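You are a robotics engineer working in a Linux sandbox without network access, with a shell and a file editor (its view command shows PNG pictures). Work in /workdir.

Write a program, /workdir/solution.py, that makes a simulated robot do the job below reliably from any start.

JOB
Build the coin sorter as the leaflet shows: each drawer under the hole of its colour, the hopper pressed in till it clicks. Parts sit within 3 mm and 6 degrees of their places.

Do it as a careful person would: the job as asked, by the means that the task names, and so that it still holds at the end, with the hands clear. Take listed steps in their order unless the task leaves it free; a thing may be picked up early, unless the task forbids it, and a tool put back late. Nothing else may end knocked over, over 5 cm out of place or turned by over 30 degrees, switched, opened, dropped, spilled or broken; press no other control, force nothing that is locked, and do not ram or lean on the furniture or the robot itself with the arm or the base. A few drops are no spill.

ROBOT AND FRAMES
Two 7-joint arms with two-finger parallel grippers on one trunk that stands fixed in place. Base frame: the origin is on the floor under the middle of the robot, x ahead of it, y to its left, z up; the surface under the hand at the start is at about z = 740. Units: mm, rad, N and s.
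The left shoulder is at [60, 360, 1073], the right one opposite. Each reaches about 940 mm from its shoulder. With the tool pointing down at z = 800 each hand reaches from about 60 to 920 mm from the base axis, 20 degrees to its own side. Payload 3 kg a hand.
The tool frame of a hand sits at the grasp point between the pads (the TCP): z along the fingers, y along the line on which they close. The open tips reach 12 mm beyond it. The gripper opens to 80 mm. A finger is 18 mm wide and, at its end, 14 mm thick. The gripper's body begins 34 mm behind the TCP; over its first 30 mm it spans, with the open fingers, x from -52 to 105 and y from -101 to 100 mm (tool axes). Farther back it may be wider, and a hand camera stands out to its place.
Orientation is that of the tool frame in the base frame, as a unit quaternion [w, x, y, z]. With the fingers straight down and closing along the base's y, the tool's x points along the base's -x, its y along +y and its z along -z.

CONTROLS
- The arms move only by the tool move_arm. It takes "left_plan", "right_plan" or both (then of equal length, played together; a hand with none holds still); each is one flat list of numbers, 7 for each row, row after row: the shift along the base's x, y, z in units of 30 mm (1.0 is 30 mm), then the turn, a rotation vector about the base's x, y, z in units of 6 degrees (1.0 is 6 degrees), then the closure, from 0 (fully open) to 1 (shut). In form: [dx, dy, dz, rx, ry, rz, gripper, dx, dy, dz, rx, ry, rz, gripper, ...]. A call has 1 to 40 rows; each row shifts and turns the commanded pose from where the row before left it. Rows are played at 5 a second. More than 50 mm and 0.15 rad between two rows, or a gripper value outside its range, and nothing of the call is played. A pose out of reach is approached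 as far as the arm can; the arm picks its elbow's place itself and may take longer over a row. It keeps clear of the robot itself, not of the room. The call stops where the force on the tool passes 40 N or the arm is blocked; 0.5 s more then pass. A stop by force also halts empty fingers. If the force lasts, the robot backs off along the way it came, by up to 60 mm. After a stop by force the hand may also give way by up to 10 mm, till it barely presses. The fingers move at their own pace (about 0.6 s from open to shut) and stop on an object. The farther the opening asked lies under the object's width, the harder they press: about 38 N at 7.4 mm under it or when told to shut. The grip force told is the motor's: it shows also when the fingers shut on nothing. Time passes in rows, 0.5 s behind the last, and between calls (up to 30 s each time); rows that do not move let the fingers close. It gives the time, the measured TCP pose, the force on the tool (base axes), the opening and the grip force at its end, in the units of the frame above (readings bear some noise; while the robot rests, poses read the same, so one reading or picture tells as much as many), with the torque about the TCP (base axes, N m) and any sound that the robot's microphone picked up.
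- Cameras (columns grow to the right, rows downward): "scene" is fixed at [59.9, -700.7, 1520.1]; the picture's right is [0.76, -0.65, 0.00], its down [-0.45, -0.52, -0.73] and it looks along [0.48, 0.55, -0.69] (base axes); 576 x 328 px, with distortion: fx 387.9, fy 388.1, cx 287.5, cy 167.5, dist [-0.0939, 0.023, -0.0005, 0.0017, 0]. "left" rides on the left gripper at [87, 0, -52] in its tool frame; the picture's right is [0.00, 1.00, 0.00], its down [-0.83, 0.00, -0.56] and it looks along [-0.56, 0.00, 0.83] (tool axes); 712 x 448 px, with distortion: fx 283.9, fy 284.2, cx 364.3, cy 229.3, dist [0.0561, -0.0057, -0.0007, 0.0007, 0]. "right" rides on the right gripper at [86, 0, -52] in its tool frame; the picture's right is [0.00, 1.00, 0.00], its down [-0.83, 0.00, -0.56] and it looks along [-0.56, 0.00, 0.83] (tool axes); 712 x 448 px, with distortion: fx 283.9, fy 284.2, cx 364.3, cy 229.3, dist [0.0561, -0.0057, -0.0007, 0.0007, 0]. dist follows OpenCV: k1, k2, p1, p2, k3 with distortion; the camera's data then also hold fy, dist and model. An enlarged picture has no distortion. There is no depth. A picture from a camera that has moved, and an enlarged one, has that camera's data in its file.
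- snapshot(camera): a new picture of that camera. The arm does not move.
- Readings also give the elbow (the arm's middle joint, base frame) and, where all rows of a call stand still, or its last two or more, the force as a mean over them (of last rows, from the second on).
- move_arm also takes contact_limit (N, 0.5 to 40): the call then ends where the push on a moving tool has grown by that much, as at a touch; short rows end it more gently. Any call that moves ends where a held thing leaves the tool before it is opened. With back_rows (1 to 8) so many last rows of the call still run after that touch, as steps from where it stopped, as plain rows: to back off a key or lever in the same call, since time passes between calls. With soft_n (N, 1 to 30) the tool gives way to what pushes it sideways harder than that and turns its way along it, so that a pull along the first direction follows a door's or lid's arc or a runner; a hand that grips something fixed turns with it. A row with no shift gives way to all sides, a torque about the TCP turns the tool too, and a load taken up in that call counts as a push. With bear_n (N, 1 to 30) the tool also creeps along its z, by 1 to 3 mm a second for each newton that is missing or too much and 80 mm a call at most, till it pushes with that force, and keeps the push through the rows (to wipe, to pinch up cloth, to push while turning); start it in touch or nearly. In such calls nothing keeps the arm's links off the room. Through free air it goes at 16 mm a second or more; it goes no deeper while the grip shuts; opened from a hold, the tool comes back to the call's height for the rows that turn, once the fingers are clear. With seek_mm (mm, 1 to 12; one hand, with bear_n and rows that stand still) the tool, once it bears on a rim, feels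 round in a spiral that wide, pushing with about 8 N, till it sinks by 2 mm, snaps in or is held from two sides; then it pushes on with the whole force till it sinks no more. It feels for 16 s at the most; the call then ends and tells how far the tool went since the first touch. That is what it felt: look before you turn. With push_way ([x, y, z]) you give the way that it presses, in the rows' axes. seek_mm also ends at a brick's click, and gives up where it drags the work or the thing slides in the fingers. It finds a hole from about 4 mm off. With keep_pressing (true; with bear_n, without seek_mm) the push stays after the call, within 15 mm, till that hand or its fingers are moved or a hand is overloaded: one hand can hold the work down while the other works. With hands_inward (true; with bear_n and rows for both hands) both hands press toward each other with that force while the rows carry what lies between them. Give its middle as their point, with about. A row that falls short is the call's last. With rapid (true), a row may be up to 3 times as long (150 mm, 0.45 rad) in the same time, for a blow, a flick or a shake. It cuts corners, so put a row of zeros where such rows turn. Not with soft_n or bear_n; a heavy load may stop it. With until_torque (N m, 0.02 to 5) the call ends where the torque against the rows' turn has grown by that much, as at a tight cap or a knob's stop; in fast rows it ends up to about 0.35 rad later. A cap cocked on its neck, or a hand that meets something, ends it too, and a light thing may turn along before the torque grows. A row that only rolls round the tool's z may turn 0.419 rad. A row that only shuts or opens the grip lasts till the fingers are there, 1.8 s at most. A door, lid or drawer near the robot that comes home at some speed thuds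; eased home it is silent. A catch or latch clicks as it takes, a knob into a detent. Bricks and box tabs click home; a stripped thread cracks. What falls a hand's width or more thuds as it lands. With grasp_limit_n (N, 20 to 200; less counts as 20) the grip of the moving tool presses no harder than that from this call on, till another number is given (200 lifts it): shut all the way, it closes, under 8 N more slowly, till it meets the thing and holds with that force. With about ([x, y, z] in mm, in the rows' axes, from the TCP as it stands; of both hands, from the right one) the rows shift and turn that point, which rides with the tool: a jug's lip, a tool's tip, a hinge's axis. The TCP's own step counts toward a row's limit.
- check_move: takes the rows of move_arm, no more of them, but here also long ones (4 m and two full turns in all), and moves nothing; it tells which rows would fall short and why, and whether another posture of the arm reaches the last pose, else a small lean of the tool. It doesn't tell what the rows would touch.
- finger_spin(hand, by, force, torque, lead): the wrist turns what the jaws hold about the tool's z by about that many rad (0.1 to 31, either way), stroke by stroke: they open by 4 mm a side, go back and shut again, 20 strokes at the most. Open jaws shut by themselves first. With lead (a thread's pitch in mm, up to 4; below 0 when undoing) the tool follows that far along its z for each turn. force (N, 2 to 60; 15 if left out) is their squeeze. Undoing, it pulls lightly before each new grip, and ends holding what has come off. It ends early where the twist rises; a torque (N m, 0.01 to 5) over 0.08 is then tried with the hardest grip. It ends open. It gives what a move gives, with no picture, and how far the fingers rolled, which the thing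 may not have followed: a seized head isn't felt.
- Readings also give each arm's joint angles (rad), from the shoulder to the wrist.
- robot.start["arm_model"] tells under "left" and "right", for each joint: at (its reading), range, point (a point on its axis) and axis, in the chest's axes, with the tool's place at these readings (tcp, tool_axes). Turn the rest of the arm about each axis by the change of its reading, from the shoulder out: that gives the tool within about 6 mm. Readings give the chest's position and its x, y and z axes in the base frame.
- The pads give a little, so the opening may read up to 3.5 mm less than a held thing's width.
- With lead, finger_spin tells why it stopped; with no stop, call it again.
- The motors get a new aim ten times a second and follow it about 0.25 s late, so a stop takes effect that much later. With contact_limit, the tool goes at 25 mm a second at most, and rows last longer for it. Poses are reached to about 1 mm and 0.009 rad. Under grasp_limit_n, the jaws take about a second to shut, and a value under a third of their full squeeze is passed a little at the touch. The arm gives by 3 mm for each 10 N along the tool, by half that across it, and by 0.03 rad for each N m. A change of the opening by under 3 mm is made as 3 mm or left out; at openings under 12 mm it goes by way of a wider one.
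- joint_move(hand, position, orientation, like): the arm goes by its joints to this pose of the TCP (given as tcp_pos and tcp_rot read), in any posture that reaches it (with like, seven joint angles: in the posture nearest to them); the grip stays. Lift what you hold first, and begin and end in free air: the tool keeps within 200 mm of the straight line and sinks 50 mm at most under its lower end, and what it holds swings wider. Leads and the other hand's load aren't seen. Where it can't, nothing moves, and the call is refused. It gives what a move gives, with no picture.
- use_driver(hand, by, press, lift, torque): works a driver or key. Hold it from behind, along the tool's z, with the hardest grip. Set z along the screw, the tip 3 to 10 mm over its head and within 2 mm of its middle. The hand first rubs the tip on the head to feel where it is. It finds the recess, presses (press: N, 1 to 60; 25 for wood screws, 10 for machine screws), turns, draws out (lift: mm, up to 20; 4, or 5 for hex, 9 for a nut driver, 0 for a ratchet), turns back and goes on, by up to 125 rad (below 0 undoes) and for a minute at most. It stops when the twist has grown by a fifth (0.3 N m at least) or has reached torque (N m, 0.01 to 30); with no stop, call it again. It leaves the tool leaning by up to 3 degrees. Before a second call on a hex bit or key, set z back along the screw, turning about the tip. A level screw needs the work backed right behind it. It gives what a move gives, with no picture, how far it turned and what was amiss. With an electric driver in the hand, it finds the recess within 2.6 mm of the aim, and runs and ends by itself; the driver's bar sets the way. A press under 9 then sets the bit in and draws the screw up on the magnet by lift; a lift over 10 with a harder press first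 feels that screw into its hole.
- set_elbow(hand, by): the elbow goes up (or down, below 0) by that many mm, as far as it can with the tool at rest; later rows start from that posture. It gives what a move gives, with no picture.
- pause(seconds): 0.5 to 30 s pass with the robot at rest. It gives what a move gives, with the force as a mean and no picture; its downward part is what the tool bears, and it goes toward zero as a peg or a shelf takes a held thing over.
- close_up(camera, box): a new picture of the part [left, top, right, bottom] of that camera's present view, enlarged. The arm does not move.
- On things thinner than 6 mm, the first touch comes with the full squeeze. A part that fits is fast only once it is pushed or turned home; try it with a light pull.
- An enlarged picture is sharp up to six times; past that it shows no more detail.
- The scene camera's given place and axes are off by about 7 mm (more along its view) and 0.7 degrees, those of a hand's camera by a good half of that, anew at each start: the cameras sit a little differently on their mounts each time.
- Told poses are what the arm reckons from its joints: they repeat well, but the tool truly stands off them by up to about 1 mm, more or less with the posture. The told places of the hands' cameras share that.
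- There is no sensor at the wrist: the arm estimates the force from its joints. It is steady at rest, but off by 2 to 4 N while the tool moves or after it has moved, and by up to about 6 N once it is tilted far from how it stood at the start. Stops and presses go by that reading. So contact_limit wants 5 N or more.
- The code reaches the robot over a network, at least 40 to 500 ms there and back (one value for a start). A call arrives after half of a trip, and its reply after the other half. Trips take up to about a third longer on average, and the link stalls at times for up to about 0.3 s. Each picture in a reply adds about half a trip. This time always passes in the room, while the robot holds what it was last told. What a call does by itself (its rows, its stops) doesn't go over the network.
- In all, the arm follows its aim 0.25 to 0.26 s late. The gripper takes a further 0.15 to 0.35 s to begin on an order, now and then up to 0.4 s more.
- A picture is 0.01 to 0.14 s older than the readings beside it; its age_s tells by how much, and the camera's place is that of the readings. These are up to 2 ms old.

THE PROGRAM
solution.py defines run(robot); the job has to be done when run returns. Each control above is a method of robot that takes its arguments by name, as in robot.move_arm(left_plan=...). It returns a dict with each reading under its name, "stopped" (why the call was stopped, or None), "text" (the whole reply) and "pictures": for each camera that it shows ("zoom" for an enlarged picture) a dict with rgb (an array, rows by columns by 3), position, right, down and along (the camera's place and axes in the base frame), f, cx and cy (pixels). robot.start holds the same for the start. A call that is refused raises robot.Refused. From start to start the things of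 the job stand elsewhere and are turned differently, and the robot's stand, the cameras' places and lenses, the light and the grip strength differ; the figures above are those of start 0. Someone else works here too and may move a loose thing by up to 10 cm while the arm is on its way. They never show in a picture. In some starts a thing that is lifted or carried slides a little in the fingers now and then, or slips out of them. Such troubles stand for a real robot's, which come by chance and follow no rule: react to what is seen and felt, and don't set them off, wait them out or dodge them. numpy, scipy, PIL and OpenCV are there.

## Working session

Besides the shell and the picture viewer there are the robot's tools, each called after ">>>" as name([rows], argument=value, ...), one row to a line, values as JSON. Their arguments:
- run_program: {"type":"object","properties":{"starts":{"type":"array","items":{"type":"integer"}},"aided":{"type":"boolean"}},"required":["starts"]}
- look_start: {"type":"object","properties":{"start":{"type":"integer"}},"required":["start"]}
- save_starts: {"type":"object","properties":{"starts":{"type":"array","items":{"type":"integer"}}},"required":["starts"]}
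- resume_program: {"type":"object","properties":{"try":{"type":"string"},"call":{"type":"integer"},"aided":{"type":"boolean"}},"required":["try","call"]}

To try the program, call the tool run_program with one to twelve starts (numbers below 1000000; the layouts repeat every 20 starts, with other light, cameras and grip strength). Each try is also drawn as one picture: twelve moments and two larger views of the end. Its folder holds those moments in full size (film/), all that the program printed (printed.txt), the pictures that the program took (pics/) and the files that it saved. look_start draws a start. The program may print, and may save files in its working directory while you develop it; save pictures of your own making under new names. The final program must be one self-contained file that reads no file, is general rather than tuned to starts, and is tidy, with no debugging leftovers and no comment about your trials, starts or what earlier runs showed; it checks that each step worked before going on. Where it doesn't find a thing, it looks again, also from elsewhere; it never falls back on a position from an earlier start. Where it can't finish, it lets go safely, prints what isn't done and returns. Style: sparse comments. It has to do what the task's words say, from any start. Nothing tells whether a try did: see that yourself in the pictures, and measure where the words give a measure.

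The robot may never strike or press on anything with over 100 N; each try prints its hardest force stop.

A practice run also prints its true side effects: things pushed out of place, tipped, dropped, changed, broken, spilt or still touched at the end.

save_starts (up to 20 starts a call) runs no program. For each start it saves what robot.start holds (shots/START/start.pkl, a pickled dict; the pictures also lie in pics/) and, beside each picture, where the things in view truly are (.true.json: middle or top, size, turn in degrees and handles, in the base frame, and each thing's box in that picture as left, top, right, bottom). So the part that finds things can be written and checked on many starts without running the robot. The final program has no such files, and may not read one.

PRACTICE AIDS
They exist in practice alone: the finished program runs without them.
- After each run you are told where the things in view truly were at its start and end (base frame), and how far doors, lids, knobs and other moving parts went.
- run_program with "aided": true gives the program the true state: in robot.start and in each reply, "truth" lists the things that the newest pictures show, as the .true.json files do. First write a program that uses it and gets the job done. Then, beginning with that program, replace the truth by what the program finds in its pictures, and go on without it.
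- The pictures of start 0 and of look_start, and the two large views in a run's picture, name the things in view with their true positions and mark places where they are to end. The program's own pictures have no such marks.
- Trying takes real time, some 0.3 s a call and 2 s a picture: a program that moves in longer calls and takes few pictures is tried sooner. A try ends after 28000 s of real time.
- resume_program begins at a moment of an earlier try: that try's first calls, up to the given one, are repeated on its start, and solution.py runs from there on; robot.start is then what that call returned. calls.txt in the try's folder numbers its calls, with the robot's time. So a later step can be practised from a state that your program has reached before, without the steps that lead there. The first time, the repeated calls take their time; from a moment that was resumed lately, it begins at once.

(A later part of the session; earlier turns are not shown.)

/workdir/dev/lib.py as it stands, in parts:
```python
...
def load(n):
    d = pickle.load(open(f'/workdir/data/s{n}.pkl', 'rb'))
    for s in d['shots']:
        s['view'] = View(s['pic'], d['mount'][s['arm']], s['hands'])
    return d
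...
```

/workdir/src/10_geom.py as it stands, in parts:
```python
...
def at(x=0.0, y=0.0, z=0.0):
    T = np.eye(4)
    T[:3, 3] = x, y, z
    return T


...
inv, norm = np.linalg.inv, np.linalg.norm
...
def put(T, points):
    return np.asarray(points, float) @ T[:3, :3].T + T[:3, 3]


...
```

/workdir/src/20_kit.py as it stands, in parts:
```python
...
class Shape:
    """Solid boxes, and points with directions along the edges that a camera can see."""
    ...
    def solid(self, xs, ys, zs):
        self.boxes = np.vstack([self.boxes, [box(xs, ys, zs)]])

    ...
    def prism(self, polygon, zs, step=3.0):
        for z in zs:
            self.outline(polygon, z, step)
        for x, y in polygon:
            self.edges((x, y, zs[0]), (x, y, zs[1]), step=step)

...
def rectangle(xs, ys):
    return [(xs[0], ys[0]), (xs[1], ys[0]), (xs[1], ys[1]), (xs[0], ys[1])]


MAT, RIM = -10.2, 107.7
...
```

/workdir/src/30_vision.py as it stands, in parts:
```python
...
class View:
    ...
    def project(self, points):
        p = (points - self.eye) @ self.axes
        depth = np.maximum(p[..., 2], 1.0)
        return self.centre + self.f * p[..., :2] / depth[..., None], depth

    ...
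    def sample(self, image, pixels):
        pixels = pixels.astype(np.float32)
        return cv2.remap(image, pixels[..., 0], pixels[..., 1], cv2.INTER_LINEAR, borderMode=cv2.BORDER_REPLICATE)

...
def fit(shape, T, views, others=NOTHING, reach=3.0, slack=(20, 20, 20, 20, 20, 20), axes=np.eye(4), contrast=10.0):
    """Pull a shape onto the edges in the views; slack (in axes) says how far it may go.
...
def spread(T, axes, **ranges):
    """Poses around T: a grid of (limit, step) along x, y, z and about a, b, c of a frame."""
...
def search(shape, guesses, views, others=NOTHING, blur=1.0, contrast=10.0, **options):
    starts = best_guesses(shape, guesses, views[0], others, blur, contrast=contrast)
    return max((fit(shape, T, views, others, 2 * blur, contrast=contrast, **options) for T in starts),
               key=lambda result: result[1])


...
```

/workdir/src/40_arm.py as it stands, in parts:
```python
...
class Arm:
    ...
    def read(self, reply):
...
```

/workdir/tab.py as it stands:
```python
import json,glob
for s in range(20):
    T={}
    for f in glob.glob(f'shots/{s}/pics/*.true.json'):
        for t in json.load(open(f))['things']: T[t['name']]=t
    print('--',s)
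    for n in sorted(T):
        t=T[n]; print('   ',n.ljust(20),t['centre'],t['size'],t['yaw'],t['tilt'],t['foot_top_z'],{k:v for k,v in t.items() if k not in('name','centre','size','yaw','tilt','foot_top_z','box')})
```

View /workdir/m.png

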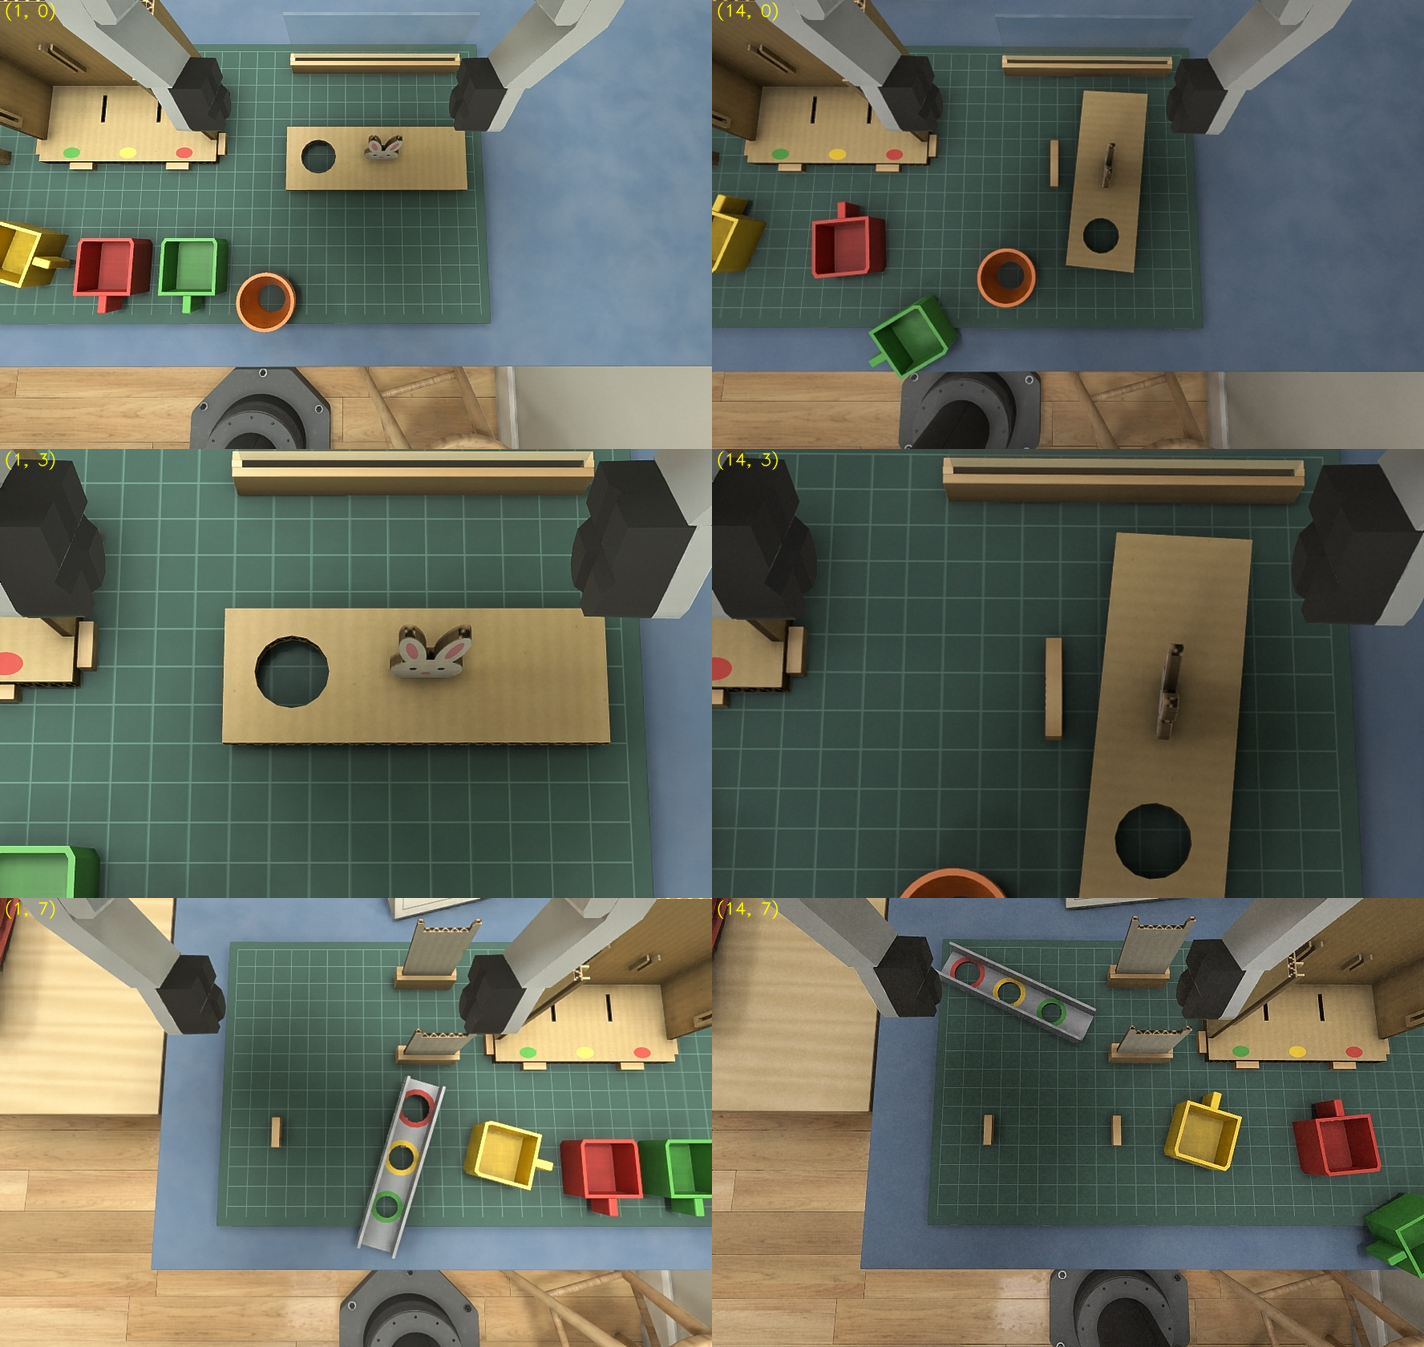

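```bash
cd /workdir && cat parts.py; cat > dev/bars.py <<'EOF'
exec(open('/workdir/dev/lib.py').read())
def bar(l,w,h):
    s=Shape(); s.solid((-l/2,l/2),(-w/2,w/2),(0,h)); s.prism(rectangle((-l/2,l/2),(-w/2,w/2)),(0,h),2); return s
for n in (14,2,4,8,7,10):
    try: d=load(n)
    except: continue
    sv=[s['view'] for s in d['shots'] if s['tag'] in('survey','cal','find')]
    L=[s['view'] for s in d['shots'] if s['arm']=='left' and s['tag']!='finger'][::-1]
    R=[s['view'] for s in d['shots'] if s['arm']=='right' and s['tag']=='survey'][3::-1]+[s['view'] for s in d['shots'] if s['arm']=='right' and s['tag'] in('cal','find')]
    C=d['case']
    for name,sh,p,V in (('r1',bar(28,8,12),(-115,172),L),('r2',bar(28,8,12),(-115,298),L),('l1',bar(48,8,12),(-43,-237),R)):
        T0=C@at(*p,MAT)
        T,sc=search(sh,spread(T0,T0,x=(12,2),y=(12,2)),V,blur=2,slack=(20,20,20,.01,.01,.01))
        print(n,name,(inv(C)@T)[:3,3],round(sc,2))
EOF
python3 dev/bars.py
```

```text
import sys; sys.path.insert(0,'dev')
from off import *
np.set_printoptions(suppress=True,linewidth=170)
_,_,K=pickle.load(open('K4.pkl','rb'))
def load(pat):
    vs=[V(f) for f in sorted(glob.glob('runs/005_start2/'+pat+'.pkl'))]
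    for v in vs: v.set(K[v.hand])
    return vs
def G(p): return type('o',(),p)
def div(p):
    g=G(p); m=M()
    for x,top,hx in ((g.x1,g.t1,g.h1),(g.x2,g.t2,g.h2)):
        m.box((x-2,x+2),(-g.w,g.w),(750,top-g.nd)); m.box((hx-g.ht,hx+g.ht),(-g.hw,g.hw),(747,g.hz),6)
        for s in(1,-1): m.box((x-2,x+2),(s*g.nw,s*g.w),(750,top-3))
        for a in (-g.t,g.t):
            pts=[(-g.w,g.hz),(-g.w,top),(-g.e,top),(-g.nw,top-g.ch),(-g.nw,top-g.nd),(g.nw,top-g.nd),(g.nw,top-g.ch),(g.e,top),(g.w,top),(g.w,g.hz)]
            for (b,c) in zip(pts,pts[1:]): m.line((x+a,*b),(x+a,*c),12 if abs(b[0]-c[0])+abs(b[1]-c[1])>20 else 2)
    return m.done()
def ramp(p):
    g=G(p); m=M()
    m.box((g.a1,g.b1),(-g.w,g.w),(0,g.fl))
    for s in(1,-1): m.prism([(g.a0,0),(g.b0,0),(g.b2,g.h),(g.a2,g.h)],1,*sorted((s*g.wi,s*g.w)))
    for s in(1,-1):
        for y in(g.w,g.wi):
            m.line((g.a2,s*y,g.h),(g.b2,s*y,g.h),24); m.line((g.a0,s*y,0),(g.a2,s*y,g.h),3); m.line((g.b0,s*y,0),(g.b2,s*y,g.h),3)
        m.line((g.a0,s*g.w,0),(g.b0,s*g.w,0),24); m.line((g.a1,s*g.wi,g.fl),(g.b1,s*g.wi,g.fl),24)
        for x in(g.a2,g.b2): m.line((x,s*g.w,g.h),(x,s*g.wi,g.h),1)
    for x in(g.a1,g.b1): m.line((x,-g.wi,g.fl),(x,g.wi,g.fl),8)
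    for x,r,ro in((g.xg,g.rg,g.og),(g.xy,g.ry,g.oy),(g.xr,g.rr,g.or_)): m.ring((x,0,g.fl),r,r,24); m.ring((x,0,g.fl),ro,ro,24)
    return m.done()
def drawer(p):
    g=G(p); m=M()
    o=[(-g.l,-g.w),(g.l-g.c,-g.w),(g.l,-g.w+g.c2),(g.l,g.w-g.c2),(g.l-g.c,g.w),(-g.l,g.w)]
    m.prism(o,2,0,g.h-0.3); m.loop([(*q,g.h) for q in o],8); m.loop([(*q,0) for q in o],8)
    for q in o: m.line((*q,0),(*q,g.h),6)
    l,w=g.l-g.t,g.w-g.t
    i=[(-l,-w),(l-g.ci,-w),(l,-w+g.ci),(l,w-g.ci),(l-g.ci,w),(-l,w)]; m.loop([(*q,g.h) for q in i],8)
    m.box((-g.hl,-g.l),(-g.hw,g.hw),(g.h0,g.h1),5)
    return m.done()
def lid(p):
    g=G(p); m=M(); m.box((-g.l,g.l),(-g.w,g.w),(g.z0,g.z1),14); m.ring((g.hx,g.hy,g.z1),g.r,g.r,32); m.box((-3,3),(-14,22),(g.z1,813)); return m.done()
def hop(p):
    g=G(p); m=M(); m.ring((0,0,g.z),g.r,g.r,48); m.ring((0,0,g.z),g.ri,g.ri,48); return m.done()
def pane(p):
    g=G(p); m=M(); m.box((-g.ht,g.ht),(-g.hw,g.hw),(747,g.hz),14)
    m.loop([(g.x-g.t,g.y-g.w,g.z),(g.x+g.t,g.y-g.w,g.z),(g.x+g.t,g.y+g.w,g.z),(g.x-g.t,g.y+g.w,g.z)],14); return m.done()
if __name__=='__main__':
    Z=[]
    def run(name,b,p,x,xf,fixed=(),sel=(0,1,2,3)):
        print('==',name); vs=load(name+'_*'); p,x,_,J=fit(b,p,[k for k in p if k not in fixed],x,vs,K,[8,6,4,3,2,2],jit=0.25,xfree=xf); show(b,p,x,[vs[i] for i in sel],f'/tmp/{name}.png',cols=3,s=1)
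    run('div',div,dict(x1=46,x2=-39,h1=46,h2=-39,t1=836,t2=820,w=25.5,nd=9,nw=19.5,e=21.5,ch=3,t=2,ht=6,hw=30,hz=766),[647,116.5,0,0,0,0],[1,5],sel=(0,2,3))
    run('ramp',ramp,dict(a0=-82,a1=-83,a2=-86,b0=86,b1=85,b2=82,w=19,wi=16.5,h=15,fl=3,xg=-44,xy=6,xr=56,rg=10.5,ry=12.5,rr=14,og=15.5,oy=17.5,or_=19),[567,277,747.5,0,0,np.radians(-61)*100],range(6),('a2',),sel=(0,1,2))
    run('drawer',drawer,dict(l=26.5,w=26.5,c=4,c2=3,h=28,t=3,ci=2,hl=44.5,hw=4,h0=2,h1=26),[494,-48.5,747.5,0,0,0],[0,1,2,5],sel=(0,1,2))
    run('lid',lid,dict(l=33.5,w=93,z0=755,z1=760,hx=1.5,hy=60,r=18),[604,-311,0,0,0,0],[0,1,5],sel=(0,1,2))
    run('hop',hop,dict(z=777.5,r=27,ri=24),[464,-275,0,0,0,0],[0,1],sel=(0,1,2))
    run('pane',pane,dict(ht=6,hw=90,hz=761,x=0,y=0,z=824,t=1.5,w=86),[713,-311,0,0,0,0],[0,1,5],sel=(0,1,2))
14 r1 [-119.93  181.86  -12.83] 0.36
14 r2 [-108.96  311.43   -9.72] 0.63
14 l1 [ -44.54 -226.09  -13.38] 0.8
2 r1 [-118.9   176.33  -11.62] 0.4
2 r2 [-127.34  314.16  -21.47] 0.61
2 l1 [ -33.82 -249.97   -9.38] 0.29
4 r1 [-120.39  181.83  -13.51] 0.42
4 r2 [-120.13  310.51   -6.43] 0.42
4 l1 [ -50.9  -225.43  -13.5 ] 0.56
8 r1 [-121.52  167.61   -7.18] 0.4
8 r2 [-119.96  312.06  -12.92] 0.67
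8 l1 [ -52.31 -250.32   -7.2 ] 0.25
10 r1 [-119.79  181.89  -12.83] 0.44
10 r2 [-127.4   314.59  -25.14] 0.57
10 l1 [ -52.24 -223.86   -7.9 ] 0.24
```

```bash
cd /workdir && cat > dev/bars.py <<'EOF'
exec(open('/workdir/dev/lib.py').read())
def bar(l,w,h):
    s=Shape(); s.solid((-l/2,l/2),(-w/2,w/2),(0,h)); s.prism(rectangle((-l/2,l/2),(-w/2,w/2)),(0,h),2); return s
d=load(14); C=d['case']
L=[s['view'] for s in d['shots'] if s['arm']=='left' and s['tag']!='finger'][::-1]
R=[s['view'] for s in d['shots'] if s['arm']=='right' and s['tag']=='survey'][3::-1]+[s['view'] for s in d['shots'] if s['arm']=='right' and s['tag'] in('cal','find')]
for name,l0,p,V in (('r1',30,(-120,182),L),('r2',30,(-120,312),L),('l1',48,(-44,-226),R)):
    out=[]
    for l in (l0-4,l0-2,l0,l0+2):
      for w in (6,8):
        for h in (6,8,10):
            T,sc=fit(bar(l,w,h),C@at(*p,MAT),V,slack=(20,20,1,.01,.01,.01)); out.append((round(sc,2),l,w,h,(inv(C)@T)[:3,3]))
    print(name,sorted(out,key=lambda o:-o[0])[:2])
EOF
python3 dev/bars.py; python3 tab.py | grep -E "ramp|lid|^--" | cut -c1-120 | paste - - - | cut -c1-220 | sed 's/  */ /g'
```

```text
r1 [(np.float32(0.48), 30, 6, 8, array([-118.89,  182.87,   -8.74])), (np.float32(0.46), 30, 8, 6, array([-118.86,  181.86,   -6.89]))]
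r2 [(np.float32(0.87), 30, 8, 6, array([-118.73,  312.78,  -10.9 ])), (np.float32(0.83), 32, 8, 6, array([-119.51,  312.76,  -10.81]))]
l1 [(np.float32(0.94), 50, 8, 10, array([ -43.82, -226.09,  -11.3 ])), (np.float32(0.92), 48, 8, 10, array([ -44.77, -226.09,  -11.29]))]
-- 0	 coin ramp [459.0, 195.0, 760.0] [172.0, 38.0, 15.0] 169.0 19 [747.0, 774.0] {}	 sorter lid [554.0, -411.0, 782.0] [186.0, 67.0, 62.0] -90.0 0 [751.0, 813.0] {}
-- 1	 coin ramp [594.0, 147.0, 762.0] [172.0, 38.0, 15.0] -16.0 7 [744.0, 781.0] {}	 sorter lid [704.0, -311.0, 782.0] [186.0, 67.0, 62.0] -90.0 0 [751.0, 813.0] {}
-- 2	 coin ramp [567.0, 277.0, 754.0] [172.0, 38.0, 15.0] -61.0 0 [747.0, 762.0] {}	 sorter lid [604.0, -311.0, 782.0] [186.0, 67.0, 62.0] -90.0 0 [751.0, 813.0] {}
-- 3	 coin ramp [622.0, 212.0, 754.0] [172.0, 38.0, 15.0] -26.0 0 [747.0, 762.0] {}	 sorter lid [668.0, -294.0, 782.0] [186.0, 67.0, 62.0] -99.0 0 [751.0, 813.0] {}
-- 4	 coin ramp [635.0, 215.0, 754.0] [172.0, 38.0, 15.0] 110.0 0 [747.0, 762.0] {}	 sorter lid [628.0, -354.0, 782.0] [186.0, 67.0, 62.0] -102.0 0 [751.0, 813.0] {}
-- 5	 coin ramp [342.0, 157.0, 754.0] [172.0, 38.0, 15.0] 80.0 0 [747.0, 762.0] {}	 sorter lid [503.0, -361.0, 782.0] [186.0, 67.0, 62.0] -90.0 0 [751.0, 813.0] {}
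-- 6	 coin ramp [665.0, 150.0, 760.0] [172.0, 38.0, 15.0] 93.0 16 [747.0, 772.0] {}	 sorter lid [751.0, -382.0, 780.0] [186.0, 67.0, 62.0] 80.0 6 [746.0, 815.0] {}
-- 7	 coin ramp [585.0, 95.0, 760.0] [172.0, 38.0, 15.0] -34.0 5 [746.0, 773.0] {}	 sorter lid [585.0, -444.0, 776.0] [186.0, 67.0, 62.0] 9.0 4 [739.0, 813.0] {}
-- 8	 coin ramp [652.0, 293.0, 754.0] [172.0, 38.0, 15.0] -104.0 0 [747.0, 762.0] {}	 sorter lid [604.0, -261.0, 782.0] [186.0, 67.0, 62.0] -90.0 0 [751.0, 813.0] {}
-- 9	 coin ramp [448.0, 248.0, 759.0] [172.0, 38.0, 15.0] 5.0 15 [747.0, 772.0] {}	 sorter lid [520.0, -289.0, 782.0] [186.0, 67.0, 62.0] 89.0 0 [751.0, 813.0] {}
-- 10	 coin ramp [533.0, 283.0, 754.0] [172.0, 38.0, 15.0] -92.0 0 [747.0, 762.0] {}	 sorter lid [653.0, -311.0, 782.0] [186.0, 67.0, 62.0] -90.0 0 [751.0, 813.0] {}
-- 11	 coin ramp [517.0, 209.0, 763.0] [172.0, 38.0, 15.0] 92.0 6 [747.0, 779.0] {}	 sorter lid [614.0, -280.0, 782.0] [186.0, 67.0, 62.0] 94.0 0 [751.0, 813.0] {}
-- 12	 coin ramp [398.0, 193.0, 762.0] [172.0, 38.0, 15.0] -141.0 6 [747.0, 777.0] {}	 sorter lid [503.0, -361.0, 782.0] [186.0, 67.0, 62.0] -90.0 0 [751.0, 813.0] {}
-- 13	 coin ramp [545.0, 204.0, 760.0] [172.0, 38.0, 15.0] -98.0 9 [740.0, 780.0] {}	 sorter lid [592.0, -396.0, 782.0] [186.0, 67.0, 62.0] 87.0 0 [751.0, 813.0] {}
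-- 14	 coin ramp [674.0, 247.0, 754.0] [172.0, 38.0, 15.0] 64.0 0 [747.0, 762.0] {}	 sorter lid [586.0, -329.0, 781.0] [186.0, 67.0, 62.0] -6.0 5 [746.0, 816.0] {}
-- 15	 coin ramp [483.0, 193.0, 760.0] [172.0, 38.0, 15.0] -4.0 15 [746.0, 774.0] {}	 sorter lid [604.0, -411.0, 782.0] [186.0, 67.0, 62.0] -90.0 0 [751.0, 813.0] {}
-- 16	 coin ramp [529.0, 104.0, 754.0] [172.0, 38.0, 15.0] -19.0 0 [747.0, 762.0] {}	 sorter lid [554.0, -411.0, 782.0] [186.0, 67.0, 62.0] -90.0 0 [751.0, 813.0] {}
-- 17	 coin ramp [602.0, 177.0, 754.0] [172.0, 38.0, 15.0] 2.0 0 [747.0, 762.0] {}	 sorter lid [704.0, -361.0, 782.0] [186.0, 67.0, 62.0] -90.0 0 [751.0, 813.0] {}
-- 18	 coin ramp [438.0, 182.0, 761.0] [172.0, 38.0, 15.0] 9.0 7 [743.0, 780.0] {}	 sorter lid [551.0, -281.0, 782.0] [186.0, 67.0, 62.0] 75.0 0 [751.0, 813.0] {}
-- 19	 coin ramp [538.0, 331.0, 759.0] [172.0, 38.0, 15.0] 109.0 16 [747.0, 772.0] {}	 sorter lid [653.0, -261.0, 782.0] [186.0, 67.0, 62.0] -90.0 0 [751.0, 813.0] {}
```

```bash
cd /workdir && python3 - <<'EOF'
exec(open('dev/lib.py').read())
import json
def truth(n):
    T={}
    for f in glob.glob(f'shots/{n}/pics/*.true.json'):
        for t in json.load(open(f))['things']: T[t['name']]=t
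    return T
def hsv(c): return cv2.cvtColor(np.float32(c)[None,None]/255,cv2.COLOR_RGB2HSV)[0,0]
for n in [0,1,2,3,4,5,8,9,10,11,12,13,14,15,16,18,19]:
    d=load(n); t=truth(n); C=d['case']
    for k in (0,7):
        s=[s for s in d['shots'] if s['tag']=='survey'][k]; v=s['view']
        def col(P): 
            return np.median(v.sample(v.rgb,v.project(np.asarray(P,float))[0][None])[0],0)
        g=np.array([(x,y,MAT) for x in range(-200,0,7) for y in (range(-370,-120,7) if k==0 else range(120,370,7))])
        mat=col(put(C,g)); fin=col(put(s['tool'],[(9,y*52,z) for y in(1,-1) for z in (-2,0,2,5)]))
        floor=col(put(C,[(-35,y,0) for y in (-30,30,-25,25,-80 if k==0 else 80)]))
        print(n,s['arm'][0],'mat',mat.round(),(mat/mat[1]).round(2),'fin',fin.round(),(fin/fin[1]).round(2),'card',floor.round(),(floor/floor[1]).round(2))
EOF
```

```text
0 r mat [60. 74. 64.] [0.82 1.   0.86] fin [174. 164. 155.] [1.06 1.   0.94] card [203. 164. 113.] [1.23 1.   0.69]
0 l mat [67. 79. 68.] [0.85 1.   0.85] fin [205. 189. 178.] [1.08 1.   0.94] card [198. 157. 104.] [1.27 1.   0.66]
1 r mat [72. 94. 80.] [0.77 1.   0.85] fin [186. 190. 177.] [0.98 1.   0.94] card [237. 212. 150.] [1.12 1.   0.71]
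1 l mat [71. 92. 79.] [0.77 1.   0.86] fin [172. 171. 158.] [1.   1.   0.92] card [247. 217. 154.] [1.14 1.   0.71]
2 r mat [63. 78. 65.] [0.82 1.   0.84] fin [174. 166. 155.] [1.05 1.   0.93] card [199. 163. 111.] [1.22 1.   0.68]
2 l mat [67. 79. 64.] [0.86 1.   0.81] fin [176. 160. 142.] [1.1  1.   0.89] card [200. 155. 101.] [1.29 1.   0.65]
3 r mat [63. 78. 63.] [0.81 1.   0.82] fin [179. 173. 156.] [1.03 1.   0.9 ] card [194. 160. 103.] [1.21 1.   0.64]
3 l mat [64. 83. 69.] [0.77 1.   0.83] fin [171. 171. 156.] [1.   1.   0.91] card [192. 164. 110.] [1.16 1.   0.67]
4 r mat [71. 88. 71.] [0.81 1.   0.81] fin [186. 180. 162.] [1.04 1.   0.9 ] card [228. 189. 126.] [1.21 1.   0.67]
4 l mat [54. 74. 63.] [0.74 1.   0.85] fin [158. 163. 154.] [0.97 1.   0.94] card [186. 165. 113.] [1.13 1.   0.69]
5 r mat [61. 81. 73.] [0.75 1.   0.9 ] fin [165. 171. 168.] [0.96 1.   0.98] card [209. 188. 137.] [1.11 1.   0.73]
5 l mat [57. 75. 65.] [0.76 1.   0.87] fin [172. 173. 166.] [0.99 1.   0.96] card [194. 169. 120.] [1.15 1.   0.71]
8 r mat [55. 73. 65.] [0.75 1.   0.89] fin [154. 157. 158.] [0.98 1.   1.  ] card [171. 149. 109.] [1.15 1.   0.74]
8 l mat [62. 79. 71.] [0.78 1.   0.89] fin [177. 173. 167.] [1.02 1.   0.97] card [221. 187. 136.] [1.18 1.   0.72]
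9 r mat [60. 78. 70.] [0.77 1.   0.89] fin [169. 170. 165.] [1.   1.   0.98] card [207. 180. 132.] [1.15 1.   0.73]
9 l mat [65. 84. 72.] [0.78 1.   0.85] fin [176. 176. 163.] [1.   1.   0.93] card [202. 173. 119.] [1.17 1.   0.69]
10 r mat [52. 70. 60.] [0.75 1.   0.87] fin [162. 168. 164.] [0.96 1.   0.98] card [168. 148. 105.] [1.13 1.   0.71]
10 l mat [49. 66. 57.] [0.74 1.   0.87] fin [137. 140. 133.] [0.98 1.   0.96] card [161. 142.  97.] [1.13 1.   0.68]
11 r mat [54. 67. 57.] [0.8  1.   0.85] fin [150. 148. 139.] [1.01 1.   0.94] card [179. 151. 104.] [1.18 1.   0.69]
11 l mat [61. 73. 61.] [0.83 1.   0.83] fin [155. 144. 131.] [1.08 1.   0.91] card [201. 161. 108.] [1.25 1.   0.67]
12 r mat [60. 75. 66.] [0.8  1.   0.87] fin [161. 158. 151.] [1.02 1.   0.96] card [202. 169. 119.] [1.19 1.   0.71]
12 l mat [56. 75. 68.] [0.74 1.   0.91] fin [170. 177. 175.] [0.96 1.   0.99] card [190. 169. 123.] [1.13 1.   0.73]
13 r mat [73. 92. 80.] [0.79 1.   0.87] fin [197. 195. 185.] [1.01 1.   0.95] card [229. 197. 142.] [1.16 1.   0.72]
13 l mat [ 76. 100.  88.] [0.76 1.   0.88] fin [213. 217. 209.] [0.99 1.   0.97] card [226. 197. 142.] [1.14 1.   0.72]
14 r mat [52. 68. 58.] [0.78 1.   0.86] fin [148. 148. 143.] [1.   1.   0.96] card [171. 147. 103.] [1.16 1.   0.7 ]
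14 l mat [51. 67. 58.] [0.76 1.   0.87] fin [146. 146. 138.] [1.   1.   0.95] card [175. 150. 103.] [1.17 1.   0.69]
15 r mat [63. 80. 72.] [0.79 1.   0.9 ] fin [184. 180. 177.] [1.02 1.   0.98] card [202. 169. 123.] [1.19 1.   0.73]
15 l mat [65. 81. 72.] [0.81 1.   0.89] fin [190. 184. 180.] [1.03 1.   0.98] card [192. 158. 113.] [1.21 1.   0.71]
16 r mat [64. 79. 66.] [0.81 1.   0.84] fin [171. 166. 154.] [1.03 1.   0.93] card [211. 177. 120.] [1.19 1.   0.68]
16 l mat [69. 87. 73.] [0.79 1.   0.84] fin [207. 205. 193.] [1.01 1.   0.94] card [224. 189. 130.] [1.18 1.   0.68]
18 r mat [73. 87. 71.] [0.84 1.   0.82] fin [180. 170. 160.] [1.06 1.   0.94] card [224. 185. 129.] [1.22 1.   0.7 ]
18 l mat [63. 78. 66.] [0.82 1.   0.85] fin [171. 161. 150.] [1.06 1.   0.93] card [231. 189. 132.] [1.22 1.   0.7 ]
19 r mat [66. 80. 71.] [0.82 1.   0.88] fin [178. 172. 166.] [1.04 1.   0.96] card [209. 176. 123.] [1.19 1.   0.7 ]
19 l mat [56. 72. 64.] [0.78 1.   0.89] fin [147. 143. 135.] [1.03 1.   0.95] card [178. 149. 103.] [1.19 1.   0.69]
```

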